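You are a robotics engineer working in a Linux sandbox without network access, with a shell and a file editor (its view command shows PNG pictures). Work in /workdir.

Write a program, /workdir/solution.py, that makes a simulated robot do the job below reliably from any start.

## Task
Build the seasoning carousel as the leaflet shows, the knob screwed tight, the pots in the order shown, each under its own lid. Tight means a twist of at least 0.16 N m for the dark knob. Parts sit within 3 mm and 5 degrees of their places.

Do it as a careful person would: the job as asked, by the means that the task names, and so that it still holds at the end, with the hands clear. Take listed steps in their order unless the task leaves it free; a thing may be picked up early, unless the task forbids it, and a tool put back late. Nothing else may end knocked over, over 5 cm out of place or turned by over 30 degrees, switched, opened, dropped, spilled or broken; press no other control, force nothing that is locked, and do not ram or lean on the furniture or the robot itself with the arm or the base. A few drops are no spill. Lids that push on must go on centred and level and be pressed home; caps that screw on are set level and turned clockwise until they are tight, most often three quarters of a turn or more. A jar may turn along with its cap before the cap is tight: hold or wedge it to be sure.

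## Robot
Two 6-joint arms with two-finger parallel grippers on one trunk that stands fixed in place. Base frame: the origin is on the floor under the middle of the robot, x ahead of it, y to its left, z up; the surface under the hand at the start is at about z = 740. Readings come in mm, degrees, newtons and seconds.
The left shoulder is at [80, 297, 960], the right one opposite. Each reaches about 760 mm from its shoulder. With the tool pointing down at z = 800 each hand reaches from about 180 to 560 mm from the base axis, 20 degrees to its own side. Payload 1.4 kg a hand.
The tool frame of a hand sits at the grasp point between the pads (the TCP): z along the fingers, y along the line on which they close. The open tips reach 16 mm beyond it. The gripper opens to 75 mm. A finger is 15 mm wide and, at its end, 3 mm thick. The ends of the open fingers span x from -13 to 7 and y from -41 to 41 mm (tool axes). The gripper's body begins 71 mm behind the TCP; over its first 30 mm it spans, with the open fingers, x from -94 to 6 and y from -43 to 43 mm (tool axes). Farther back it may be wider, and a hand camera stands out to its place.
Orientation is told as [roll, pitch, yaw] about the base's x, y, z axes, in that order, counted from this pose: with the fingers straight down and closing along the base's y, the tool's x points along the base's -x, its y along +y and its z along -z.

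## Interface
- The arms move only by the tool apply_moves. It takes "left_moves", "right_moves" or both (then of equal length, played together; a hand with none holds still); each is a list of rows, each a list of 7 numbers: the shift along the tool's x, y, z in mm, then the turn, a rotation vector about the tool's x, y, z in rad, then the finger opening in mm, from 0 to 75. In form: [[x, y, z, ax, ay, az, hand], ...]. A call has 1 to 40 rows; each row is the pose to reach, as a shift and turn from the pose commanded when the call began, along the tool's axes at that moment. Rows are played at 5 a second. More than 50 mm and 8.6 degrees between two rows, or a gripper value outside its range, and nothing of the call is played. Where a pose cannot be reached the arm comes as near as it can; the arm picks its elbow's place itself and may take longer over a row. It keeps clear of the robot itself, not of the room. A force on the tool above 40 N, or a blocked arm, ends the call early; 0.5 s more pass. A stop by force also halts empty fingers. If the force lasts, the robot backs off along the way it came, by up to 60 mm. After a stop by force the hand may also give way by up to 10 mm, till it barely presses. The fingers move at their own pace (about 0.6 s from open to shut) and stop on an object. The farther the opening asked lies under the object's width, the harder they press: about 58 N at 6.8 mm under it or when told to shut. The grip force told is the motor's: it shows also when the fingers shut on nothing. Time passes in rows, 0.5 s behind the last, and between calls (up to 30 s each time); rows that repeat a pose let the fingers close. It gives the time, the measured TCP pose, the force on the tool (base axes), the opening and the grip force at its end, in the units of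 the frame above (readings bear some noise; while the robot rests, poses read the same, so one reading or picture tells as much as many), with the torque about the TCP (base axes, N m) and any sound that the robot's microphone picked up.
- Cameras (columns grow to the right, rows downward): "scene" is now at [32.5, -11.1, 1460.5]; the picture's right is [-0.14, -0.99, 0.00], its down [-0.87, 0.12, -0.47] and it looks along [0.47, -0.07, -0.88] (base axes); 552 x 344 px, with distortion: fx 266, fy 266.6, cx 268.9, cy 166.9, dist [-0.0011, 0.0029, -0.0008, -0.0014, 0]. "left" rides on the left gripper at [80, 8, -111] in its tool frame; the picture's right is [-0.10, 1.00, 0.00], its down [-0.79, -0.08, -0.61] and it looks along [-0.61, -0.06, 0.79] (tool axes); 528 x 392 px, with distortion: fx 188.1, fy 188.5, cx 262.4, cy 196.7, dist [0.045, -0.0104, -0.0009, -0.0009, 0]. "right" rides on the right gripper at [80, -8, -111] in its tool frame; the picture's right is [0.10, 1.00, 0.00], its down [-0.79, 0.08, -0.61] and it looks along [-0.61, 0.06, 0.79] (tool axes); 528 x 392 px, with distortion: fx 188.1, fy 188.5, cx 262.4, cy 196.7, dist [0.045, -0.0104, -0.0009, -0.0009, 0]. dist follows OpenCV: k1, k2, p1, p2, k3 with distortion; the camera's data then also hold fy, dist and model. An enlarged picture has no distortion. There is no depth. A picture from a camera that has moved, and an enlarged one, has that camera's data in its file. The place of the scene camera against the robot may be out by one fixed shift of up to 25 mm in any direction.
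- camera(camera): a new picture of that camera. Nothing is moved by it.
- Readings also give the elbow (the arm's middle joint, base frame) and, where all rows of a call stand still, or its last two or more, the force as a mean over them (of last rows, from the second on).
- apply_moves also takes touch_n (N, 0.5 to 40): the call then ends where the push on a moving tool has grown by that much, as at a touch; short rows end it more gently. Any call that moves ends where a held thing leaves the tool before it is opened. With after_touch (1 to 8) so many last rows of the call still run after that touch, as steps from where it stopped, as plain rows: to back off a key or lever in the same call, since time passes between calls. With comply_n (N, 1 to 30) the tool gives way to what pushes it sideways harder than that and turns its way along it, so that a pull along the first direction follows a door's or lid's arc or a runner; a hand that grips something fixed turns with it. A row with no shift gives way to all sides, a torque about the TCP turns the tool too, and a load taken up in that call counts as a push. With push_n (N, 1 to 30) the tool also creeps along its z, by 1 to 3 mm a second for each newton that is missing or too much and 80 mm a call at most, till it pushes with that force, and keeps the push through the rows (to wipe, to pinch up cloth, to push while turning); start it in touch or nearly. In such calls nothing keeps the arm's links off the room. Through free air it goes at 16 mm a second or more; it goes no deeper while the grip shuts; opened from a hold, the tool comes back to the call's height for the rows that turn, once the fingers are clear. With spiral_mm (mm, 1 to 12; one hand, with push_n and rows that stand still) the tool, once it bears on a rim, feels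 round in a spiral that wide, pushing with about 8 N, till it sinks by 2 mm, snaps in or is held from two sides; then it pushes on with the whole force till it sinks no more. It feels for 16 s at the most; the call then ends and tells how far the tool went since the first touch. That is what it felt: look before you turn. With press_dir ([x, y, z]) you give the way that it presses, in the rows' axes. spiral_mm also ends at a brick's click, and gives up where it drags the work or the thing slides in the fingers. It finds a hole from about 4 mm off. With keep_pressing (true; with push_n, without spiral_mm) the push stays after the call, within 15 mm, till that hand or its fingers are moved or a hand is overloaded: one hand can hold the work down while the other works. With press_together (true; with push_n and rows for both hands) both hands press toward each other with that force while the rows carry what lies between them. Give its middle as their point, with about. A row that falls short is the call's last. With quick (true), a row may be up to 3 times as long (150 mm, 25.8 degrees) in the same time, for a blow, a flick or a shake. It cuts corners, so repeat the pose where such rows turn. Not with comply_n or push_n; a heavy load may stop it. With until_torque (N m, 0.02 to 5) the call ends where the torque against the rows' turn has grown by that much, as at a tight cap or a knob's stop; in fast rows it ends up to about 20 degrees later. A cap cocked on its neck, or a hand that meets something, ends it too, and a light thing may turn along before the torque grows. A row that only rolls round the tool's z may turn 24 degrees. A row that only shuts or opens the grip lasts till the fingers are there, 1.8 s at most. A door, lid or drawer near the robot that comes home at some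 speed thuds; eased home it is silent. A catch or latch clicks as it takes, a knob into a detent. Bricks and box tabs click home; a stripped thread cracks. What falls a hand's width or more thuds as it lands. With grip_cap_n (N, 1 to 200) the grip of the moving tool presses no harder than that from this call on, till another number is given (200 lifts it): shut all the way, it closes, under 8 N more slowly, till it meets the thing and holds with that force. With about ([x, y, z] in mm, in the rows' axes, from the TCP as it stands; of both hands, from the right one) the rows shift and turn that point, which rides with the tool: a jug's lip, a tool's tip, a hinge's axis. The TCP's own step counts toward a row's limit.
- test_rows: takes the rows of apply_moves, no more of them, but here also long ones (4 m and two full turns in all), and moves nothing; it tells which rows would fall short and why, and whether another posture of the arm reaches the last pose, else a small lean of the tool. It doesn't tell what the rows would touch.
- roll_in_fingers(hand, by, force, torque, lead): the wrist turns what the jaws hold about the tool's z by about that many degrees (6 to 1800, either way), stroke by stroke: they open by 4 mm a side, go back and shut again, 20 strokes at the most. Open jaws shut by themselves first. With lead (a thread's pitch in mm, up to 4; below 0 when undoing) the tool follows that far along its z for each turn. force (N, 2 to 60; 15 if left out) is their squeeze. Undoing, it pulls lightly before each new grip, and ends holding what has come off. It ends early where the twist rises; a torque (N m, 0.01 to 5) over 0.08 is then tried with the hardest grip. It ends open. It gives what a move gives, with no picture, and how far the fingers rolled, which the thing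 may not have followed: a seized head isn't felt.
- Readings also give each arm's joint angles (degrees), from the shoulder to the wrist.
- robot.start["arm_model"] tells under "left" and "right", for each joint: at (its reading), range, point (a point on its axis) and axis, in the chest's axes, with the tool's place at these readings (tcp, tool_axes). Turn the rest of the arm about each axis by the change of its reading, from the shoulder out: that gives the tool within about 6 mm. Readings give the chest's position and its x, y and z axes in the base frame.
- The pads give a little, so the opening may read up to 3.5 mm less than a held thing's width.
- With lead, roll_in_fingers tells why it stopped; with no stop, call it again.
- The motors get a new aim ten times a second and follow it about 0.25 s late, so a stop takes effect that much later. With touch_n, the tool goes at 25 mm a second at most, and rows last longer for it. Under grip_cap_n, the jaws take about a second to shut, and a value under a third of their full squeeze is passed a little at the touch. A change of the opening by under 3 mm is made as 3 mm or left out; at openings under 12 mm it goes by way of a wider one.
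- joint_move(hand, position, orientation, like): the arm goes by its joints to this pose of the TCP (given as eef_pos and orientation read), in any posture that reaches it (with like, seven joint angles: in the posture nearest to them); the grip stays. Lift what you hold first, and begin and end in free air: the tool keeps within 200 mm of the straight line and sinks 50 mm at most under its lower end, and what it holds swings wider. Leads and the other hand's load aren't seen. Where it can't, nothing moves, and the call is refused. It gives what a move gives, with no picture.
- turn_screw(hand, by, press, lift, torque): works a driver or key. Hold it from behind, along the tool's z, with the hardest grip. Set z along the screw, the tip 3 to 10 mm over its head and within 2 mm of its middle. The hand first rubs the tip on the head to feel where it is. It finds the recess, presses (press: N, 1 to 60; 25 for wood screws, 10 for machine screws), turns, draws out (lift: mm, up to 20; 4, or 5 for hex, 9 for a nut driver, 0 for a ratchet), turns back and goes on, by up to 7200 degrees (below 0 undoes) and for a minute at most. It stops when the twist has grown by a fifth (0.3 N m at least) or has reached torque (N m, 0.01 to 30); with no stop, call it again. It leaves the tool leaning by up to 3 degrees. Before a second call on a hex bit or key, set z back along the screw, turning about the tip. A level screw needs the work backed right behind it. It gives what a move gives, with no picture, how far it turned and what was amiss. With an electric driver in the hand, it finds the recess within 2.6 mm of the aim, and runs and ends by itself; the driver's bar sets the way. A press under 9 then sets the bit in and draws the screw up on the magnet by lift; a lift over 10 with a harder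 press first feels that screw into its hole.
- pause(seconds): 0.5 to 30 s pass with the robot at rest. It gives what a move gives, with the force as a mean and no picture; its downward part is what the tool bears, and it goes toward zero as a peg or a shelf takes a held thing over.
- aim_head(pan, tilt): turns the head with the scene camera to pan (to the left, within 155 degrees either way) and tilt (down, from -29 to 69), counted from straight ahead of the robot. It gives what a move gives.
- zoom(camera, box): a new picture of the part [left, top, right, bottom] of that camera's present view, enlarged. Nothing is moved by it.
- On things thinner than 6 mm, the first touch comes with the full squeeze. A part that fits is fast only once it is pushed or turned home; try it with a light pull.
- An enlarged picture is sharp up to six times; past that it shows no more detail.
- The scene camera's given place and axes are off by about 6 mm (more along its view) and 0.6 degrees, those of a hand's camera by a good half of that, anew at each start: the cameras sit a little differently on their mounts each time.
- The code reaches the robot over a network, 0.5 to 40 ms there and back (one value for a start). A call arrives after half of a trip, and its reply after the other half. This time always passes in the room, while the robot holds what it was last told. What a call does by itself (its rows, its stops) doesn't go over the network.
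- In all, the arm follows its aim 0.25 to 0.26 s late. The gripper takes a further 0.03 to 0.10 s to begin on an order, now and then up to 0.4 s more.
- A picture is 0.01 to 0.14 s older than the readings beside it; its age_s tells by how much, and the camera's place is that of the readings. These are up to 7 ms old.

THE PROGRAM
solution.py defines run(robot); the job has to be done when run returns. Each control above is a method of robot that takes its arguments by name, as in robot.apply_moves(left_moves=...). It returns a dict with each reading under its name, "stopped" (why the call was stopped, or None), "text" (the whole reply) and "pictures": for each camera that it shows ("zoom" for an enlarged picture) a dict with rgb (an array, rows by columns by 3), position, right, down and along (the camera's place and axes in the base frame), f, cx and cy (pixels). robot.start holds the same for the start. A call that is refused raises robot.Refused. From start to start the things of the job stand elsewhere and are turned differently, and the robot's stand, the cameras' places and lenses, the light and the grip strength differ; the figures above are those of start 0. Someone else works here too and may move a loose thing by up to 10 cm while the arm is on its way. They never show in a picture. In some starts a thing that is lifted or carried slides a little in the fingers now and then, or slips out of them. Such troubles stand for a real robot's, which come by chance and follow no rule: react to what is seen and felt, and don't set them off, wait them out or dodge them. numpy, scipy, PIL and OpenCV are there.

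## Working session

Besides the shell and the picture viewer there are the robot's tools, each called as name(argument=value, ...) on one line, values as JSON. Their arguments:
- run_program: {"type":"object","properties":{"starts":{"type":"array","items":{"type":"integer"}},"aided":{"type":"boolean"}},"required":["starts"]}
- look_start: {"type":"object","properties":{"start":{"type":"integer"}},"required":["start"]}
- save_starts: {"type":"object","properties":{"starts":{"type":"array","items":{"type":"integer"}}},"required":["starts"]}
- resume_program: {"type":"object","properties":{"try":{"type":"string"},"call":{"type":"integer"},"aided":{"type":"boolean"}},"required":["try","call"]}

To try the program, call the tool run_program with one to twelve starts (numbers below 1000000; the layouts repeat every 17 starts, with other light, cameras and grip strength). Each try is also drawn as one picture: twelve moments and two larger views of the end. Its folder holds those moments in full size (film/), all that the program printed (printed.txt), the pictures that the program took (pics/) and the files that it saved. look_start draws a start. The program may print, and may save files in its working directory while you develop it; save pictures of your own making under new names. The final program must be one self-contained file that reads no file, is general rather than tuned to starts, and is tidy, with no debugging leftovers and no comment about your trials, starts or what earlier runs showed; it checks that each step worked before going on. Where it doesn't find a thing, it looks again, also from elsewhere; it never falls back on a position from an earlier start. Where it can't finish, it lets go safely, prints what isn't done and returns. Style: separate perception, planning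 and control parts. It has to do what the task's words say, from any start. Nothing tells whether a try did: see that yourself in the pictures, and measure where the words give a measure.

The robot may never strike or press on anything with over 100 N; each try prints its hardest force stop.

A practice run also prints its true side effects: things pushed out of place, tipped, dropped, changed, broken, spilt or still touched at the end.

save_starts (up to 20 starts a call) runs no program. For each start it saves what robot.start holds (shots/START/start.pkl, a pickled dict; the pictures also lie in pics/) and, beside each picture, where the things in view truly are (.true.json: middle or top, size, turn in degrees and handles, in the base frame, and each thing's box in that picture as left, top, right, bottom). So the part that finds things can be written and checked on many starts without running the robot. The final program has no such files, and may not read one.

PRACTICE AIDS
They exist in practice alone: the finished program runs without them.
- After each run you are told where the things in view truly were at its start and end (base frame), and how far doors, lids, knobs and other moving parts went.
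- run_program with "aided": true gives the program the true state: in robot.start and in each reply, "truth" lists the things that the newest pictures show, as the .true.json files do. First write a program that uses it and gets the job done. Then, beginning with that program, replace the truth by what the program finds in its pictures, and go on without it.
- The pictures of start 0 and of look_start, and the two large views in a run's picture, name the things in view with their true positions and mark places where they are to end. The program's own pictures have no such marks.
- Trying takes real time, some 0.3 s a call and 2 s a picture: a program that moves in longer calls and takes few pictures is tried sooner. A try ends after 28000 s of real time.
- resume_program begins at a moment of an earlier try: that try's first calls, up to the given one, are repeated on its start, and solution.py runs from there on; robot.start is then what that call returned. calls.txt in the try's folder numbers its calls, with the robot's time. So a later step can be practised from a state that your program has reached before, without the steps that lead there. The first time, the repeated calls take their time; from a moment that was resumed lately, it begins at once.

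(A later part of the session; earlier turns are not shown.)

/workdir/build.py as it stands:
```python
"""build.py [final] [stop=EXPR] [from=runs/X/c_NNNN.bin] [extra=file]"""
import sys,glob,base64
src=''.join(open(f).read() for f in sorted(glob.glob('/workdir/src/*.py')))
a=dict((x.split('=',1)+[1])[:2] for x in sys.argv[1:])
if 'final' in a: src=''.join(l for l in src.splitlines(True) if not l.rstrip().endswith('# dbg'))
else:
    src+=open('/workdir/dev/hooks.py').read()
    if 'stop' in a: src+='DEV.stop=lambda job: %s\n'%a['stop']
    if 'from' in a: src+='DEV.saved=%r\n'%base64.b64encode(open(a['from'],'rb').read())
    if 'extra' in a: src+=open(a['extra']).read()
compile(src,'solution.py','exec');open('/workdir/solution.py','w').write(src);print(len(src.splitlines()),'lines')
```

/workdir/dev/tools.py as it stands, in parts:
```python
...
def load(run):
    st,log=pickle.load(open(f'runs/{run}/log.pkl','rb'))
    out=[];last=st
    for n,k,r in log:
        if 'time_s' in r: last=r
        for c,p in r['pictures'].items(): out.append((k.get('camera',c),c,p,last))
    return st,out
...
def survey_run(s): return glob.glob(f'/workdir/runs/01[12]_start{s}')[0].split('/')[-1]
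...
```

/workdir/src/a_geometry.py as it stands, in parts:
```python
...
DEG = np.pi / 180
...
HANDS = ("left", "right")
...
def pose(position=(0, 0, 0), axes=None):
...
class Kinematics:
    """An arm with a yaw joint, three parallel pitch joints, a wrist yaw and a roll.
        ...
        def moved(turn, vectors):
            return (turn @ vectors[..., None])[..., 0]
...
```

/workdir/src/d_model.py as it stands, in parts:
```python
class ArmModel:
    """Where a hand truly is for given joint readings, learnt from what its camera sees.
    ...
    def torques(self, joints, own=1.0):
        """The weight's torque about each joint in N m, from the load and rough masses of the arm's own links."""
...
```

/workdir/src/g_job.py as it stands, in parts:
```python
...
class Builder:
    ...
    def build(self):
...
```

```bash
cd /workdir; export OMP_NUM_THREADS=1
cat > dev/t21.py <<'E'
from tools import *
R=[]
for f in sys.argv[1:]:
    with open(f+'/moves.pkl','rb') as fh:
        while 1:
            try: R.append((f,)+pickle.load(fh))
            except EOFError: break
st=pickle.load(open(f'runs/{survey_run(17)}/log.pkl','rb'))[0]
KK={h:Kinematics(st['arm_model'][h],pose(st['chest position'],np.transpose(st['chest axes']))) for h in HANDS}
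rows=[]
for f,h,kind,free,before,was,cmds,target,q,sides,idle,tau in R:
    if not free: continue
    m=ArmModel(KK[h]);own=m.torques(q);m.load=1;unit_=m.torques(q,0)
    rows.append(dict(f=f,h=h,kind=kind,dq=(q-before)/DEG,lead=(cmds[-1]-q)/DEG,sides=sides,idle=idle,own=own,u=unit_,miss=(target-q)/DEG,last=(cmds[-1]-cmds[-4 if len(cmds)>3 else 0])/DEG,n=len(cmds),q=q))
kinds=['bush','cage','ball','platter','knob','pot','lid'];print(len(rows))
for j in range(6):
    S=[r for r in rows if not r['idle'][j] and abs(r['dq'][j])>.12 and abs(r['sides'][j])==1 and (r['n']>5 or r['dq'][j]*r['sides'][j]>0)]
    X=np.array([[1,r['own'][j],r['sides'][j],r['sides'][j]*abs(r['own'][j]),np.clip(r['last'][j],-3,3),np.clip(r['last'][2],-3,3)*(j!=2)]+[-r['u'][j]*(r['kind']==k)/[80,80,80,10,10,10][j]/DEG for k in kinds] for r in S]);y=np.array([r['lead'][j] for r in S])
    b=np.linalg.lstsq(X,y,rcond=1e-3)[0];print(j,len(S),b.round(3).tolist(),'res %.2f'%np.std(y-X@b),'miss %.2f'%np.std([r['miss'][j] for r in S]),'tau %.1f %.1f'%(X[:,1].mean(),X[:,1].std()))
E
python dev/t21.py runs/015_start*; grep -A45 'MOVE platter' runs/015_start17/log.txt | tail -30 | cut -c1-190
```

```text
535
0 127 [-0.02, -0.0, 0.175, 0.0, 0.02, -0.016, 0.0, 0.0, 0.0, 0.0, 0.0, 0.0, 0.0] res 0.12 miss 0.16 tau 0.0 0.0
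1 361 [-0.023, -0.014, 0.143, 0.08, 0.018, -0.019, 0.099, 0.065, 0.061, 0.348, 0.0, 0.0, 0.0] res 0.27 miss 0.32 tau 11.4 2.5
2 332 [0.564, -0.119, 0.161, 0.04, 0.114, -0.0, 0.02, 0.182, -0.073, 0.352, 0.0, 0.0, 0.0] res 0.52 miss 0.56 tau 5.4 0.5
3 410 [-0.18, 0.149, 0.267, 0.14, 0.094, -0.022, 0.133, 0.111, 0.033, 0.352, 0.0, 0.0, 0.0] res 0.36 miss 0.44 tau 0.6 0.2
4 192 [0.01, 2.145, 0.332, 0.449, 0.176, -0.011, -0.094, 0.351, -0.105, 0.535, 0.0, 0.0, 0.0] res 0.20 miss 0.28 tau -0.0 0.0
5 351 [-0.012, -0.0, 0.314, 0.0, 0.036, -0.005, 0.679, 0.129, -0.212, 0.162, 0.0, 0.0, 0.0] res 0.15 miss 0.18 tau -0.0 0.0
    271  391.4 follow right 14 miss [-0.14 -0.03 -0.44 -0.85  0.2  -0.22] sides [ 1.  1.  1. -1.  1.  1.] lead [-0.01 -0.07 -0.22 -2.96  0.9   0.15] F [1.0, 0.5, -0.2]
 273  391.4 look 0.79 667 |  0.00 [ 2.04  0.04  0.97 -0.04  0.22 -0.09] | platter 0.76 [-1.01 -0.66 -4.52 -0.29  0.19  0.33] | base 0.73 [ 0.08 -0.06  0.02  0.01  0.01 -0.  ]
 273  391.4 align 24 [-7.87 -3.34 -9.65] tilt 1.6
    274  393.0 follow right 4 miss [ 0.07 -0.56  0.24 -0.96 -0.16  0.01] sides [ 1.    1.   -0.25 -1.    1.    1.  ] lead [ 0.07 -0.62 -0.55 -3.36  0.71  0.22] F [-0.4, -1.2, -1.6]
    275  394.3 follow right 4 miss [-0.09 -0.26  0.01 -0.72 -0.13 -0.09] sides [ 1.   -1.    0.14 -1.    0.86  1.  ] lead [-0.01 -2.92 -0.54 -3.32  0.58  0.13] F [3.7, 2.7, -5.4]
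    276  395.7 follow right 4 miss [ 0.15 -0.01 -0.41 -0.27  0.06  0.23] sides [ 0.93 -1.    0.15 -1.    0.65 -1.  ] lead [ 0.14 -2.8  -0.96 -3.03  0.64 -0.34] F [2.5, 2.1, -4.9]
 278  395.7 look 0.79 678 |  0.00 [ 1.63  1.5   0.88 -0.07  0.07 -0.14] | platter 0.77 [-1.38  0.96 -1.8  -0.17  0.05  0.12] | base 0.69 [-0.    0.01  0.   -0.    0.01 -0.  ]
 278  395.7 align 13 [-3.59 -3.46 -5.46] tilt 0.8
    279  397.3 follow right 4 miss [-0.22 -0.    0.31 -0.43 -0.19  0.12] sides [ 1.    1.   -1.   -1.    0.68  1.  ] lead [-0.06 -0.34 -0.98 -3.27  0.41  0.34] F [-3.2, -2.1, -1.5]
    280  398.5 follow right 3 miss [-0.02 -0.16  0.07 -0.   -0.08 -0.06] sides [ 0.72  1.   -0.54 -1.    1.    1.  ] lead [-0.08 -0.5  -0.9  -3.27  0.73  0.19] F [-2.4, -1.6, -1.6]
 282  398.5 look 0.82 699 |  0.00 [-0.72 -0.99  0.07 -0.04 -0.05  0.06] | platter 0.80 [ 1.08 -0.5   0.5   0.13 -0.09  0.09] | base 0.78 [ 0.05  0.02  0.01 -0.    0.01 -0.  ]
 282  398.5 align 5 [ 0.72 -1.59 -0.23] tilt 0.3
    283  400.1 follow right 4 miss [ 0.12 -0.14  0.34 -0.28  0.41  0.06] sides [ 0.77  1.   -1.   -1.   -1.   -1.  ] lead [ 0.06 -0.48 -0.95 -3.19 -0.05 -0.37] F [-1.4, -0.7, -1.8]
 285  400.1 look 0.82 700 |  0.00 [ 0.15  0.63  0.34 -0.03 -0.03 -0.02] | platter 0.80 [-0.25  0.62 -0.34  0.   -0.02 -0.02] | base 0.80 [-0.01  0.03 -0.   -0.    0.    0.  ]
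 285  400.1 align 5 [-0.68  0.48 -0.95] tilt 0.1
    286  401.6 follow right 3 miss [-0.09 -0.12  0.33 -0.3  -0.05 -0.31] sides [ 1.    1.   -1.   -1.   -0.69 -1.  ] lead [-0.03 -0.5  -0.95 -3.26 -0.1  -0.72] F [-1.0, -1.5, -1.1]
    287  402.9 follow right 4 miss [-0.02 -0.14  0.   -0.   -0.04 -0.08] sides [ 0.88  0.9  -0.51 -1.   -0.78 -1.  ] lead [-0.05 -0.64 -0.95 -3.26 -0.14 -0.59] F [-1.5, -2.3, -2.2]
    288  404.3 follow right 4 miss [ 0.01  0.   -0.03  0.05 -0.11  0.28] sides [ 0.78  0.78 -0.5  -1.    1.    1.  ] lead [-0.04 -0.63 -0.98 -3.21  0.73  0.47] F [-1.5, -2.2, -2.1]
 290  404.3 look 0.81 689 |  0.00 [ 0.19 -0.37 -0.03 -0.08 -0.01 -0.06] | platter 0.78 [ 0.03 -0.39 -0.11  0.02  0.03  0.11] | base 0.80 [-0.04 -0.04 -0.01  0.    0.   -0.  ]
 290  404.3 align 5 [ 0.07 -1.29 -1.95] tilt 0.5
    291  405.9 follow right 4 miss [ 0.1  -0.05  0.09  0.12  0.13  0.32] sides [ 0.71  0.85 -1.   -1.    0.79  1.  ] lead [ 0.04 -0.6  -1.16 -2.95  0.82  0.6 ] F [-1.2, -0.5, -2.3]
    292  407.1 follow right 3 miss [ 0.03 -0.05 -0.18 -0.5  -0.15 -0.48] sides [ 1.    0.81 -1.    1.    1.    1.  ] lead [ 0.03 -0.66 -1.39 -2.05  0.67  0.12] F [-4.8, -5.9, -3.4]
    293  408.4 follow right 4 miss [-0.08 -0.01 -0.14 -0.29 -0.17 -0.15] sides [ 1.    0.77 -1.    0.5   0.76  1.  ] lead [-0.05 -0.66 -1.42 -2.34  0.5   0.22] F [-2.8, -3.4, -2.8]
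 295  408.4 look 0.81 686 |  0.00 [-0.03 -0.68  0.47  0.02 -0.03  0.05] | platter 0.78 [ 0.61 -0.43 -0.4  -0.01  0.01 -0.11] | base 0.76 [ 0.   -0.01  0.    0.    0.   -0.  ]
 295  408.4 align 5 [-1.75 -2.27 -1.85] tilt 0.8
    296  410.1 follow right 4 miss [ 0.07 -0.14 -0.12 -0.19 -0.05  0.05] sides [ 0.64  0.88 -1.    0.43 -1.   -1.  ] lead [ 0.01 -0.66 -1.43 -2.29 -0.28 -0.43] F [-1.9, -2.4, -2.8]
    297  411.2 follow right 3 miss [-0.01 -0.06 -0.09 -0.17 -0.14 -0.01] sides [ 0.94  0.76 -1.    0.14 -1.   -0.92] lead [-0.01 -0.72 -1.43 -2.46 -0.39 -0.43] F [-4.8, -4.6, -2.9]
    298  412.3 follow right 3 miss [-0.03  0.   -0.05 -0.   -0.19 -0.06] sides [ 0.88  0.71 -1.   -0.11 -1.   -0.94] lead [-0.03 -0.72 -1.41 -2.46 -0.5  -0.49] F [-5.8, -4.2, -3.4]
 300  412.3 look 0.81 692 |  0.00 [ 0.11 -0.18  0.3   0.01 -0.04  0.01] | platter 0.78 [ 0.22 -0.07 -0.26  0.03 -0.06  0.01] | base 0.76 [-0.05  0.02 -0.01 -0.    0.    0.  ]
 300  412.3 align 5 [-0.25 -1.19 -0.57] tilt 0.6
```

```bash
cd /workdir && ls -la . src dev && wc -l src/*.py
```

```text
.:
total 172
drwxr-xr-x  8 agent agent   4096 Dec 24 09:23 .
drwxr-xr-x 22 root  root    4096 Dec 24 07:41 ..
-rw-r--r--  1 agent agent    693 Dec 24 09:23 build.py
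drwxr-xr-x  2 agent agent   4096 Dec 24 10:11 dev
drwxr-xr-x  2 agent agent   4096 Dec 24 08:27 pics
-rw-r--r--  1 agent agent   1156 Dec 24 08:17 plot.py
-rw-r--r--  1 agent agent   1156 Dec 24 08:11 reach.py
drwxr-xr-x 40 agent agent   4096 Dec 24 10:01 runs
-rw-r--r--  1 agent agent    568 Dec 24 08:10 sheet.py
drwxr-xr-x 19 agent agent   4096 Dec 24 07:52 shots
-rw-r--r--  1 agent agent 122491 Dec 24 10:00 solution.py
drwxr-xr-x  2 agent agent   4096 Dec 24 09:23 src
drwxr-xr-x  3 agent agent   4096 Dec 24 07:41 start0

dev:
total 416
drwxr-xr-x 2 agent agent  4096 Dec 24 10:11 .
drwxr-xr-x 8 agent agent  4096 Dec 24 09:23 ..
-rw-r--r-- 1 agent agent  3765 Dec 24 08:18 base0.py
-rw-r--r-- 1 agent agent   176 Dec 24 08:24 cam007.npy
-rw-r--r-- 1 agent agent  2990 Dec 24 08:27 dims007.pkl
-rw-r--r-- 1 agent agent   604 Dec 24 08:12 e1.py
-rw-r--r-- 1 agent agent   775 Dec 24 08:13 e2.py
-rw-r--r-- 1 agent agent  1493 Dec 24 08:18 e3.py
-rw-r--r-- 1 agent agent  1570 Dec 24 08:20 e4.py
-rw-r--r-- 1 agent agent  1502 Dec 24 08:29 e5.py
-rw-r--r-- 1 agent agent  1443 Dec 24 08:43 e6.py
-rw-r--r-- 1 agent agent  3394 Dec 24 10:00 hooks.py
-rw-r--r-- 1 agent agent  7228 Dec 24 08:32 loc_007_start2.pkl
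-rw-r--r-- 1 agent agent 26847 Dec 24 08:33 loc_008_start19.pkl
-rw-r--r-- 1 agent agent 26847 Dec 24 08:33 loc_008_start2.pkl
-rw-r--r-- 1 agent agent 23243 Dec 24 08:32 loc_009_start2.pkl
-rw-r--r-- 1 agent agent   638 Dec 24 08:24 m1.py
-rw-r--r-- 1 agent agent  1535 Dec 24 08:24 m2.py
-rw-r--r-- 1 agent agent  2207 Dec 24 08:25 m3.py
-rw-r--r-- 1 agent agent  2527 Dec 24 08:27 m4.py
-rw-r--r-- 1 agent agent  1235 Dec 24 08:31 m5.py
-rw-r--r-- 1 agent agent  1763 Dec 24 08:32 m6.py
-rw-r--r-- 1 agent agent  2916 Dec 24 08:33 m7.py
-rw-r--r-- 1 agent agent 36226 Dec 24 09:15 map_a.pkl
-rw-r--r-- 1 agent agent 32222 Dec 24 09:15 map_b.pkl
-rw-r--r-- 1 agent agent  5777 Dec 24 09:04 mounts.pkl
-rw-r--r-- 1 agent agent   689 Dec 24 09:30 ov.py
-rw-r--r-- 1 agent agent  1075 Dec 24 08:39 t1.py
-rw-r--r-- 1 agent agent  1014 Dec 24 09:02 t10.py
-rw-r--r-- 1 agent agent   648 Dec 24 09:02 t11.py
-rw-r--r-- 1 agent agent  3499 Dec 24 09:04 t12.py
-rw-r--r-- 1 agent agent  1780 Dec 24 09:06 t13.py
-rw-r--r-- 1 agent agent   305 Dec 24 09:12 t14.py
-rw-r--r-- 1 agent agent   587 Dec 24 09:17 t15.py
-rw-r--r-- 1 agent agent  2123 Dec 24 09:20 t16.py
-rw-r--r-- 1 agent agent   813 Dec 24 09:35 t17.py
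-rw-r--r-- 1 agent agent  1379 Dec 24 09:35 t18.py
-rw-r--r-- 1 agent agent  1801 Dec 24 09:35 t19.py
-rw-r--r-- 1 agent agent   659 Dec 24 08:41 t2.py
-rw-r--r-- 1 agent agent   577 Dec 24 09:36 t20.py
-rw-r--r-- 1 agent agent  1422 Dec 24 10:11 t21.py
-rw-r--r-- 1 agent agent   320 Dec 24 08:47 t3.py
-rw-r--r-- 1 agent agent   581 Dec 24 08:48 t4.py
-rw-r--r-- 1 agent agent  1403 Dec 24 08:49 t5.py
-rw-r--r-- 1 agent agent  3276 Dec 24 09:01 t6.py
-rw-r--r-- 1 agent agent  1058 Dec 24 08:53 t7.py
-rw-r--r-- 1 agent agent  1318 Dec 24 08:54 t8.py
-rw-r--r-- 1 agent agent   913 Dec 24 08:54 t9.py
-rw-r--r-- 1 agent agent  2357 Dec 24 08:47 tools.py
-rw-r--r-- 1 agent agent 64713 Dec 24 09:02 truemaps.pkl
-rw-r--r-- 1 agent agent  9477 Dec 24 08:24 vis0.py
-rw-r--r-- 1 agent agent  1585 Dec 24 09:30 x1.py
-rw-r--r-- 1 agent agent  1419 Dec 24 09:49 x2.py

src:
total 108
drwxr-xr-x 2 agent agent  4096 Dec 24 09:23 .
drwxr-xr-x 8 agent agent  4096 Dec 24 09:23 ..
-rw-r--r-- 1 agent agent 17020 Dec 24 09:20 a_geometry.py
-rw-r--r-- 1 agent agent 12426 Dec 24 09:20 b_fit.py
-rw-r--r-- 1 agent agent 13221 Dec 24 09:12 c_find.py
-rw-r--r-- 1 agent agent  6915 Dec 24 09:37 d_model.py
-rw-r--r-- 1 agent agent 11457 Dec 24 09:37 e_plan.py
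-rw-r--r-- 1 agent agent 12250 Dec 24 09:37 f_control.py
-rw-r--r-- 1 agent agent 12856 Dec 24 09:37 g_job.py
  358 src/a_geometry.py
  237 src/b_fit.py
  249 src/c_find.py
  129 src/d_model.py
  205 src/e_plan.py
  242 src/f_control.py
  274 src/g_job.py
 1694 total
```

```bash
cd /workdir && cat src/g_job.py
```

```text
# =====================================================================================
# The job
# =====================================================================================

SEAT_HEIGHTS = {"bush": 12.0, "cage": 17.0, "ball": -5.0, "platter": 32.0, "knob": 65.0, "pot": 6.0, "lid": 34.0}


def seat_on(parent, kind, spot=(0.0, 0.0)):
    return Body(upright((*spot, SEAT_HEIGHTS[kind])), parent, kind=kind)


def contact_point(part):
    """Where the pads hold a part, in its own frame."""
    return UP * (HANDLING[part.kind].tip + PAD)


class Builder:
    """Carries out the leaflet's steps, checking each by sight and by the arms' readings."""

    LOOKOUTS = (((400, 150, 930), -24, 10), ((430, 400, 900), -15, 25), ((520, 0, 900), -8, 30))
    FINGER_BOX = [176, 140, 352, 270]
    HEAD_SPREAD = np.array([13, 13, 18, 0.012, 0.012, 0.012])

    def __init__(self, robot):
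        self.robot, self.world = robot, World()
        self.arms = [Arm(robot, hand) for hand in HANDS]
        self.head, self.order = None, None

    # ---- seeing

    def survey(self):
        """Parks the arms and finds all things anew."""
        for arm in self.arms:
            self.park(arm)
        first = not self.world.things
        view = self.head.panorama()
        self.world.update(view, self.HEAD_SPREAD * (1 if first else 0.01))
        self.order = self.order or read_leaflet(view)
        note("survey, missing", [body.name for body in self.world.missing])  # dbg
        show(view, self.world.things, "survey")  # dbg

    def look(self, arm, loose, from_head=None):
        """Sets a hand's pose and those of some loose things right by the hand's camera."""
        views, things = [arm.view()], self.world.things
        arm.cover(views[0], 2)
        if from_head is not None:
            views.append(self.head.close_up(from_head.position, from_head.shape.radius + 25))
            arm.cover(views[1], 5)
            loose = {**loose, self.head.camera: self.HEAD_SPREAD * 0.005}
        spread = arm.model.spread(arm.joints)
        doubt = np.sqrt(np.diag(spread)[3:].max())
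        dump(self, arm, views, loose)  # dbg
        before = {body: body.pose for body in [arm.tool, *loose]}  # dbg
        if doubt > 0.7 * DEG:
            fixed = [body for body in things if body is not arm.held]
            arm.tool.local = search_turn(views[0], fixed, min(3 * doubt, 10 * DEG)) @ arm.tool.local
        fit = Fit(views, things, {arm.tool: spread, **loose}, reaches=(12, 9, 6, 4, 3, 2, 2))
        note("look %.2f %d" % (fit.agreement(), sum(fit.support.values())), *["| %s %.2f %s" % (body.name, fit.agreement(body), twist_between(before[body], body.pose) / np.r_[1, 1, 1, DEG, DEG, DEG]) for body in before if body is not self.head.camera])  # dbg
        for view in views:  # dbg
            show(view, things, "look")  # dbg
        if fit.agreement() < 0.5:
            fit.undo()
            arm.tool.local = arm.model.tool(arm.joints)
            return None
        arm.model.learn(arm.joints, arm.tool.pose, fit.spread(arm.tool))
        return fit

    def calibrate(self, arm):
        """Learns where a hand and its camera truly are, from a few looks over the table."""
        mounted = False
        for (x, y, z), azimuth, lean in self.LOOKOUTS:
            arm.travel(route(arm, pose((x, y * arm.side, z), leaning(azimuth * arm.side * DEG, lean * DEG)),
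                             self.world.things, 30, 40))
            mounted = mounted or calibrate_mount(arm.view(self.FINGER_BOX), arm.tool, arm.opening)
            self.look(arm, {})

    # ---- moving

    def park(self, arm):
        if not arm.parked:
            arm.travel(route(arm, arm.park_pose, self.world.things, 25, 30))
            arm.parked = True

    def approach(self, arm, goal):
        for other in self.arms:
            if other is not arm:
                self.park(other)
        arm.travel(route(arm, goal, self.world.things))

    def pick(self, move):
        """Takes a part up, after a look at where it stands now."""
        arm, part, handling = move.arm, move.part, HANDLING[move.part.kind]

        def grasp(height):
            return shifted(grasp_poses(part.kind, part.position, move.pick), UP * height)
        point = apply(inverse(grasp(0)), part.position + contact_point(part))
        over = part.shape.height - handling.tip
        arm.grip = handling.width + 2 * FINGER_ROOM
        self.approach(arm, grasp(over + 22))
        for height in (over + 6, over / 2):
            fit = self.look(arm, {part: resting_spread(part.pose, 2.0)})
            if not fit or fit.agreement(part) < 0.35:
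                self.world.forget(part)
                raise Trouble(f"the {part.name} isn't where it was")
            arm.aim(grasp(height), point)
            if np.linalg.norm(arm.offset(grasp(height), point)) > 3:
                arm.settle(grasp(height), point, 2.0)
        arm.aim(grasp(0), point)
        arm.settle(grasp(0), point, 1.5)
        note("grasp off", arm.offset(grasp(0), point))  # dbg
        arm.set_grip(handling.width - 9)
        note("width", arm.opening, arm.reply[arm.hand + "_finger_force"])  # dbg
        if abs(arm.opening + 1.5 - handling.width) > 3.5:
            arm.set_grip(handling.width + 2 * FINGER_ROOM)
            raise Trouble(f"the fingers missed the {part.name}")
        part.attach(arm.tool)
        middle = apply(part.local, contact_point(part))
        part.local = turned(shifted(part.local, (0, -middle[1], 0)), np.cross(part.local[:3, 2], part.local[:3, 2] * (1, 0, 1)),
                            middle * (1, 0, 1))
        arm.hold(part)

    def grip_spread(self, part, scale):
        """The covariance of a held part's pose: it can slide and swing between the pads."""
        lever = np.block([[np.eye(3), np.cross(np.eye(3), contact_point(part))], [np.zeros((3, 3)), np.eye(3)]])
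        own = lever @ np.kron(np.eye(2), part.local[:3, :3].T)
        swing = 0.0 if part.shape.sphere else DEG
        spread = own @ np.diag(np.square([2, 0.4, 2, 0.6 * swing, 2.5 * swing, 0.6 * swing])) @ own.T
        spread[5, 5] += (2 * swing) ** 2
        return spread * scale ** 2

    def loose_support(self, seat):
        """The things under a seat that may not be quite where they are thought to be."""
        loose = {}
        for body in seat.lineage()[1:]:
            spins_freely = body.kind in ("cage", "platter")
            loose[body] = [0.3, 0.3, 0.2, 0.1 * DEG, 0.1 * DEG, 2 * DEG * spins_freely]
        return loose

    def align(self, move):
        """Brings a held part over its seat, looking and correcting on the way down."""
        arm, part, seat, handling = move.arm, move.part, move.seat, HANDLING[move.part.kind]
        entry = handling.entry * (seat.parent is not None)
        tolerance = handling.tolerance if seat.parent else 4.0

        def goal(height):
            return shifted(placing_pose(part, seat, move.put), UP * (entry + height))
        self.approach(arm, goal(24))
        height = 24
        for turn in range(7):
            if arm.opening < handling.width - 5:
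                raise Trouble(f"the {part.name} slipped out")
            fit = self.look(arm, {part: self.grip_spread(part, 0.4 if turn else 1), **self.loose_support(seat)},
                            part if part.shape.radius > 30 and seat.parent else None)
            if not fit:
                raise Trouble("the hand's camera doesn't show what it should")
            point = apply(part.local, UP * part.shape.sphere)
            offset = arm.offset(goal(height), point)
            note("align", height, offset, "tilt %.1f" % (tilt_of(part.pose) / DEG))  # dbg
            if height <= 6 and np.linalg.norm(offset[:2]) < tolerance:
                break
            height = 13 if height > 13 and np.linalg.norm(offset[:2]) > 4 else 5
            arm.aim(goal(height), point)
            arm.settle(goal(height), point, tolerance, 2)
            if handling.tolerance > 1.2 and height == 5 or not seat.parent:
                break

    def lower(self, move):
        """Lets a held part straight down onto its seat, in steps short enough to meet a rim gently."""
        arm, part, seat = move.arm, move.part, move.seat
        start = arm.tool.pose

        def height():
            return apply(part.pose, UP * part.shape.sphere)[2] - part.shape.sphere - seat.position[2]
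        top, release = height(), release_height(part.kind, seat)
        if release:
            goal, point = shifted(placing_pose(part, seat, move.put), UP * release), apply(part.local, UP * part.shape.sphere)
            arm.aim(goal, point)
            arm.settle(goal, point, 1.8)
            note("release at", arm.offset(goal, point))  # dbg
            return True
        end = -3.5
        stops = [stop for stop in np.arange(HANDLING[part.kind].entry * bool(seat.parent) - 7, end + 5, -18)] + [end]
        for stop in stops:
            arm.slide(shifted(start, UP * (stop - top)), free=False)
            note("lower to %.1f: %.1f" % (stop, height()), (part.position - seat.position)[:2], arm.reply[arm.hand + "_force"])  # dbg
            if height() > max(stop, 0) + 4:
                return False
        return True

    def release(self, move):
        arm, part, seat = move.arm, move.part, move.seat
        arm.set_grip(HANDLING[part.kind].width + 2 * FINGER_ROOM - 4, relax=True)
        yaw = yaw_of(part.pose)
        part.parent, part.local = None, upright(seat.position, yaw)
        part.attach(seat.parent)
        arm.hold(None)

    def put(self, move):
        arm, part = move.arm, move.part
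        self.align(move)
        self.lower(move)
        if part.kind == "knob" and move.seat.parent:
            self.screw(move)
        self.release(move)
        arm.slide(shifted(arm.tool.pose, UP * (part.shape.height - HANDLING[part.kind].tip + 15)), 100)
        self.look(arm, {part: [1.5, 1.5, 1.5, 2 * DEG, 2 * DEG, 3 * DEG], **self.loose_support(move.seat)})
        part.local = inverse(move.seat.parent.pose) @ upright(move.seat.position, yaw_of(part.pose)) if move.seat.parent else upright(np.r_[part.position[:2], TABLE], yaw_of(part.pose))

    def screw(self, move):
        pass

    # ---- the steps

    def install(self, parts, seats):
        """Sets some like parts on as many seats."""
        parts, seats = list(parts), list(seats)
        for _ in range(3 * len(parts) + 2):
            if not parts:
                return
            checkpoint(self)  # dbg
            try:
                move = Planner(self.arms, self.world.things).next_move(parts, seats)
                note("MOVE", move.part.name, move.arm.hand, "cost %.1f" % move.cost, describe(move.pick), describe(move.put), move.part.position, "->", move.seat.position)  # dbg
                self.pick(move)
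                self.put(move)
                if move.seat.parent:
                    parts.remove(move.part)
                    seats.remove(move.seat)
            except Trouble as trouble:
                note("TROUBLE", trouble)  # dbg
                if any(arm.held for arm in self.arms):
                    raise
                self.survey()

    def prepare(self):
        for arm in self.arms:
            arm.set_command(arm.park_pose)
            arm.parked = True
        self.head = Head(self.robot)
        self.survey()
        for arm in self.arms[::-1]:
            self.calibrate(arm)
            if arm is self.arms[1]:
                self.park(arm)

    def steps(self):
        world = self.world
        yield [world.bush], lambda: [seat_on(world.base, "bush")]
        yield [world.cage], lambda: [seat_on(world.base, "cage")]
        yield world.balls, lambda: [seat_on(world.cage, "ball", hole) for hole in HOLES]
        yield [world.platter], lambda: [seat_on(world.base, "platter")]
        yield [world.knob], lambda: [seat_on(world.base, "knob")]
        colours = sorted(self.order, key=lambda colour: -np.cos(self.order[colour]))
        for colour in colours:
            yield [world.pots[colour]], lambda: [seat_on(world.platter, "pot", max(POCKETS, key=lambda pocket: np.cos(np.arctan2(pocket[1], pocket[0]) + yaw_of(world.platter.pose) - self.order[colour])))]
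        for colour in colours:
            yield [world.lids[colour]], lambda: [seat_on(world.pots[colour], "lid")]

    def build(self):
        if self.head is None:
            self.prepare()
        for parts, seats in self.steps():
            parts = [part for part in parts if part.parent is None]
            if parts:
                seats = [seat for seat in seats() if all(np.linalg.norm(seat.position - body.position) > 3 or body.kind != seat.kind for body in self.world.things)]
                self.install(parts, seats)
        for arm in self.arms:
            self.park(arm)


def run(robot):
    Builder(robot).build()
```

```bash
cd /workdir && cat src/f_control.py
```

```text
# =====================================================================================
# Control: the arms and the head
# =====================================================================================

class Trouble(Exception):
    """A step didn't go as planned."""


class Friction:
    """How far each joint's command must lead its reading: a bias, and a dead band on either side of it.

    Both depend on the weight that the joint bears; what is left over is learnt from move to move.
    """

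    STIFFNESS = np.array([80, 80, 80, 10, 10, 10])
    BAND, BAND_BY_WEIGHT = np.radians([0.22, 0.35, 0.3, 0.5, 0.48, 0.35]), np.radians([0, 0.06, 0.02, 0, 0, 0])
    SCATTER = np.radians([0.08, 0.18, 0.22, 0.25, 0.13, 0.13])

    def __init__(self, model):
        self.model, self.state = model, np.zeros((6, 2))
        self.covariance = np.tile(np.diag(np.radians([0.2, 0.1]) ** 2), (6, 1, 1))

    def lead(self, joints, sides):
        bias = self.state[:, 0] - self.model.torques(joints, 0) / self.STIFFNESS
        return bias + sides * (self.state[:, 1] + self.BAND + self.BAND_BY_WEIGHT * np.abs(self.model.torques(joints)))

    def sides(self, joints, lead):
        """Where in its dead band each joint rests, from -1 to 1."""
        middle = self.lead(joints, 0)
        return np.clip((lead - middle) / (self.lead(joints, 1) - middle), -1, 1)

    def doubt(self, bias, band=0.0):
        self.covariance += np.diag([bias ** 2, band ** 2])

    def learn(self, joints, lead, sides, moved):
        surprise = np.clip(lead - self.lead(joints, sides), -0.6 * DEG, 0.6 * DEG)
        for k in np.flatnonzero(moved):
            row = np.array([1.0, sides[k]])
            gain = self.covariance[k] @ row / (row @ self.covariance[k] @ row + self.SCATTER[k] ** 2)
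            self.state[k] += gain * surprise[k]
            self.covariance[k] -= np.outer(gain, row @ self.covariance[k])
        self.state[:, 1] = np.maximum(self.state[:, 1], -0.4 * self.BAND)


class Arm:
    """One arm: keeps track of its commanded pose, and makes up for its joints' friction."""

    STILL = 0.05 * DEG
    SUBSETS = np.array(list(itertools.product((0.0, 1.0), repeat=6)))

    def __init__(self, robot, hand):
        start = robot.start
        self.robot, self.hand, self.side = robot, hand, 1 if hand == "left" else -1
        chest = pose(start["chest position"], np.transpose(start["chest axes"]))
        self.kinematics = Kinematics(start["arm_model"][hand], chest)
        self.model = ArmModel(self.kinematics)
        self.friction = Friction(self.model)
        self.command = read_pose(start, hand)
        self.told_mount = inverse(self.command) @ camera_pose(start["pictures"][hand])
        self.tool = Body(self.command)
        self.camera = Body(self.told_mount, self.tool)
        self.grip, self.held, self.parked = 75.0, None, False
        self.park_pose = pose([100, 526 * self.side, 1000], leaning(80 * DEG * self.side, 0))
        self._take(start)

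    def _take(self, reply):
        self.reply, self.opening = reply, reply[f"{self.hand}_grip_width"]
        self._locate(read_pose(reply, self.hand))

    def _locate(self, told):
        self.joints = self.kinematics.solve(told)
        self.model.arrive(self.joints)
        self.tool.local = self.model.tool(self.joints)

    @property
    def lead(self):
        return self.kinematics.solve(self.command) - self.joints

    @property
    def sides(self):
        return self.friction.sides(self.joints, self.lead)

    def resting(self, share=0.0):
        """The command at which the joints stay where they are, with only a share of their present push."""
        return self.kinematics.forward(self.joints + self.friction.lead(self.joints, share * self.sides))

    def set_command(self, told):
        """Goes by the joints to a pose as the robot reads it."""
        self.command = told
        self._take(self.robot.joint_move(hand=self.hand, position=told[:3, 3].tolist(), orientation=orientation_of(told),
                                         like=list(self.reply[f"{self.hand}_joint angles"])))

    def play(self, poses, **options):
        """Plays commanded poses as rows; tells why the robot stopped them, if it did."""
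        rows, before = [], self.command
        for target in poses:
            step = twist_between(before, target)
            count = int(max(np.linalg.norm(step[:3]) / 48, np.linalg.norm(step[3:]) / (8.2 * DEG))) + 1
            rows += [blend(before, target, (k + 1) / count) for k in range(count)]
            before = target
        for first in range(0, len(rows), 40):
            moves = [[*twist_between(self.command, row).tolist(), self.grip] for row in rows[first:first + 40]]
            self._take(self.robot.apply_moves(**{f"{self.hand}_moves": moves}, **options))
            self.command = rows[first + len(moves) - 1]
            stopped = self.reply["stopped"]
            if stopped:
                note("stopped", stopped, self.reply["text"][:300])  # dbg
                self.set_command(self.resting())
                return stopped
        return None

    def _commands(self, path, speed):
        """Commanded poses that take the joints along a path with a soft start and end, and the joints' last ways."""
        path = np.vstack([self.joints, path])
        tools = self.kinematics.forward(path)
        shifts = np.linalg.norm(np.diff(tools[:, :3, 3], axis=0), axis=1)
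        turns = np.linalg.norm(np.diff(tools[:, :3, :3], axis=0), axis=(1, 2)) / np.sqrt(2)
        along = np.r_[0, np.cumsum(np.maximum(shifts, turns * 300) * 0.2 ** -1 / speed + 1e-9)]
        rows = np.arange(1, int(along[-1] + 2.7) + 1)
        pace = np.cumsum(np.minimum(np.minimum(rows, rows[::-1]) / 3, 1))
        steps = np.stack([np.interp(pace / pace[-1] * along[-1], along, column) for column in path.T], axis=1)
        sides, anchor, ways = self.sides, self.joints, []
        idle = np.ptp(path, axis=0) < self.STILL
        for joints in steps:
            moving = (np.abs(joints - anchor) > 0.2 * self.STILL) & ~idle
            sides, anchor = np.where(moving, np.sign(joints - anchor), sides), np.where(moving, joints, anchor)
            ways.append(sides)
        commands = np.where(idle, self.joints + self.lead, steps + self.friction.lead(steps, np.array(ways)))
        commands = np.clip(commands, *(self.kinematics.limits + (0.3 * DEG, -0.3 * DEG)).T)
        commands[:, 2] = np.maximum(commands[:, 2], self.kinematics.straight + 1.5 * DEG)
        return self.kinematics.forward(np.vstack([commands, commands[-1:]])), sides, idle

    def follow(self, path, speed, free=True):
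        """Takes the joints along a path at a speed in mm/s; in free air, learns their friction from it."""
        before, self.parked = self.joints, False
        was = self.kinematics.solve(self.command)  # dbg
        poses, sides, idle = self._commands(path, speed)
        stopped = self.play(poses)
        if stopped:
            raise Trouble(f"the {self.hand} arm was stopped ({stopped})")
        travel = min(np.linalg.norm(self.joints - before), 1)
        self.friction.doubt((0.03 + 0.15 * travel) * DEG, (0.005 + 0.04 * travel) * DEG)
        if free:
            self.friction.learn(self.joints, self.lead, sides, ~idle)
        record(self.hand, self.held and self.held.kind, free, before, was, self.kinematics.solve(poses), np.atleast_2d(path)[-1], self.joints, sides, idle, self.model.torques(self.joints))  # dbg
        note("follow", self.hand, len(poses), "miss", (np.atleast_2d(path)[-1] - self.joints) / DEG, "sides", sides, "lead", self.lead / DEG, "F", self.reply[self.hand + "_force"], level=2)  # dbg

    def travel(self, tools, speed=None, free=True):
        self.follow(self.model.joints(tools)[0], speed or (150 if self.held else 210), free)

    def slide(self, goal, speed=60, free=True):
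        self.travel(straight(self.tool.pose, goal), speed, free)

    def aim(self, goal, point):
        """A short move toward a pose, by those joints that bring a point of the tool most surely to its place."""
        points, axes = self.kinematics.skeleton(self.joints)
        here = apply(self.kinematics.forward(self.joints), point)
        effect = np.vstack([np.cross(axes, here - points).T, axes.T]) / np.c_[[0.5, 0.5, 1.5, 0.6 * DEG, 0.6 * DEG, 2 * DEG]]
        wanted, sides = self.model.joints(goal)[0] - self.joints, self.sides
        steps = np.linalg.pinv(effect * self.SUBSETS[:, None, :], 1e-4) @ (effect @ wanted)
        scatter = np.radians(0.06 + 0.07 * np.abs(np.sign(steps) - sides)) * self.SUBSETS
        costs = (((wanted - steps) @ effect.T) ** 2).sum(axis=1) + (scatter ** 2 @ (effect ** 2).sum(axis=0))
        steps = steps[np.where(np.abs(steps - wanted).max(axis=1) < 3 * DEG, costs, np.inf).argmin()]
        if np.abs(steps).max() > self.STILL:
            self.follow(self.joints + steps, 60)

    def offset(self, goal, point):
        """How far a point of the tool is from where it would be at a pose."""
        return apply(self.tool.pose, point) - apply(goal, point)

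    def settle(self, goal, point, tolerance, tries=3):
        for _ in range(tries):
            if np.linalg.norm(self.offset(goal, point) * (1, 1, 0.6)) < tolerance:
                break
            self.aim(goal, point)

    def set_grip(self, opening, relax=False, **options):
        """Moves the fingers; with relax, the arm first stops pressing on what it touches."""
        if relax:
            self.play([self.resting(0.6)])
        self.grip = float(np.clip(opening, 0, 75))
        self.play([self.command] * 2, **options)

    def hold(self, part):
        self.held, self.model.load = part, HANDLING[part.kind].mass if part else 0.0
        self.friction.doubt(0.1 * DEG)

    def cover(self, view, margin):
        """Marks the arm's pixels in a view."""
        pieces = hand_pieces(self.hand, self.opening)
        own = view.camera is self.camera
        for piece in pieces[:-2] if own else pieces:
            view.cover(apply(self.tool.pose, piece), margin)
        joints = self.model.skeleton(self.joints)
        for k in () if own else range(1, 5):
            view.cover(joints[k:k + 2], 50 + margin)

    def view(self, box=None):
        """A picture of the hand's camera, or of a part of its field."""
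        if box is None:
            picture = self.robot.camera(camera=self.hand)["pictures"][self.hand]
        else:
            picture = self.robot.zoom(camera=self.hand, box=box)["pictures"]["zoom"]
        self._locate(camera_pose(picture) @ inverse(self.told_mount))
        return View(picture, self.camera)


class Head:
    """The scene camera."""

    TILT, FOCAL = 55.0, 1000.0
    STRIPS = ((0.31, 1.08), (-0.03, 0.95), (-0.37, 0.54))

    def __init__(self, robot):
        self.robot = robot
        robot.aim_head(pan=0, tilt=self.TILT)
        picture = robot.camera(camera="scene")["pictures"]["scene"]
        self.camera = Body(camera_pose(picture))
        self.whole = View(picture, self.camera)

    def _zoom(self, middle, focal):
        size = np.array([self.whole.width, self.whole.height], float)
        half = size / 2 * min(self.whole.focal[0] / focal, 1)
        middle = np.clip(middle, half, size - half)
        return self.robot.zoom(camera="scene", box=np.r_[middle - half, middle + half].tolist())["pictures"]["zoom"]

    def panorama(self):
        """The table and the leaflet, put together from enlarged pictures."""
        focal, (cx, cy) = self.whole.focal[0], self.whole.centre
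        width, tiles = self.whole.width * focal / self.FOCAL, []
        for down, half in self.STRIPS:
            left, right = max(cx - half * focal, 0), min(cx + half * focal, self.whole.width)
            for column in np.linspace(left + width / 2, right - width / 2, int(np.ceil((right - left) / width))):
                tiles.append(self._zoom((column, cy + down * focal), self.FOCAL))
        return View(stitch(tiles), self.camera)

    def close_up(self, point, radius):
        distance = np.linalg.norm(point - self.camera.position)
        focal = min(0.5 * self.whole.height * distance / radius, 6 * self.whole.focal[0])
        return View(self._zoom(self.whole.pixels(point), focal), self.camera)
```

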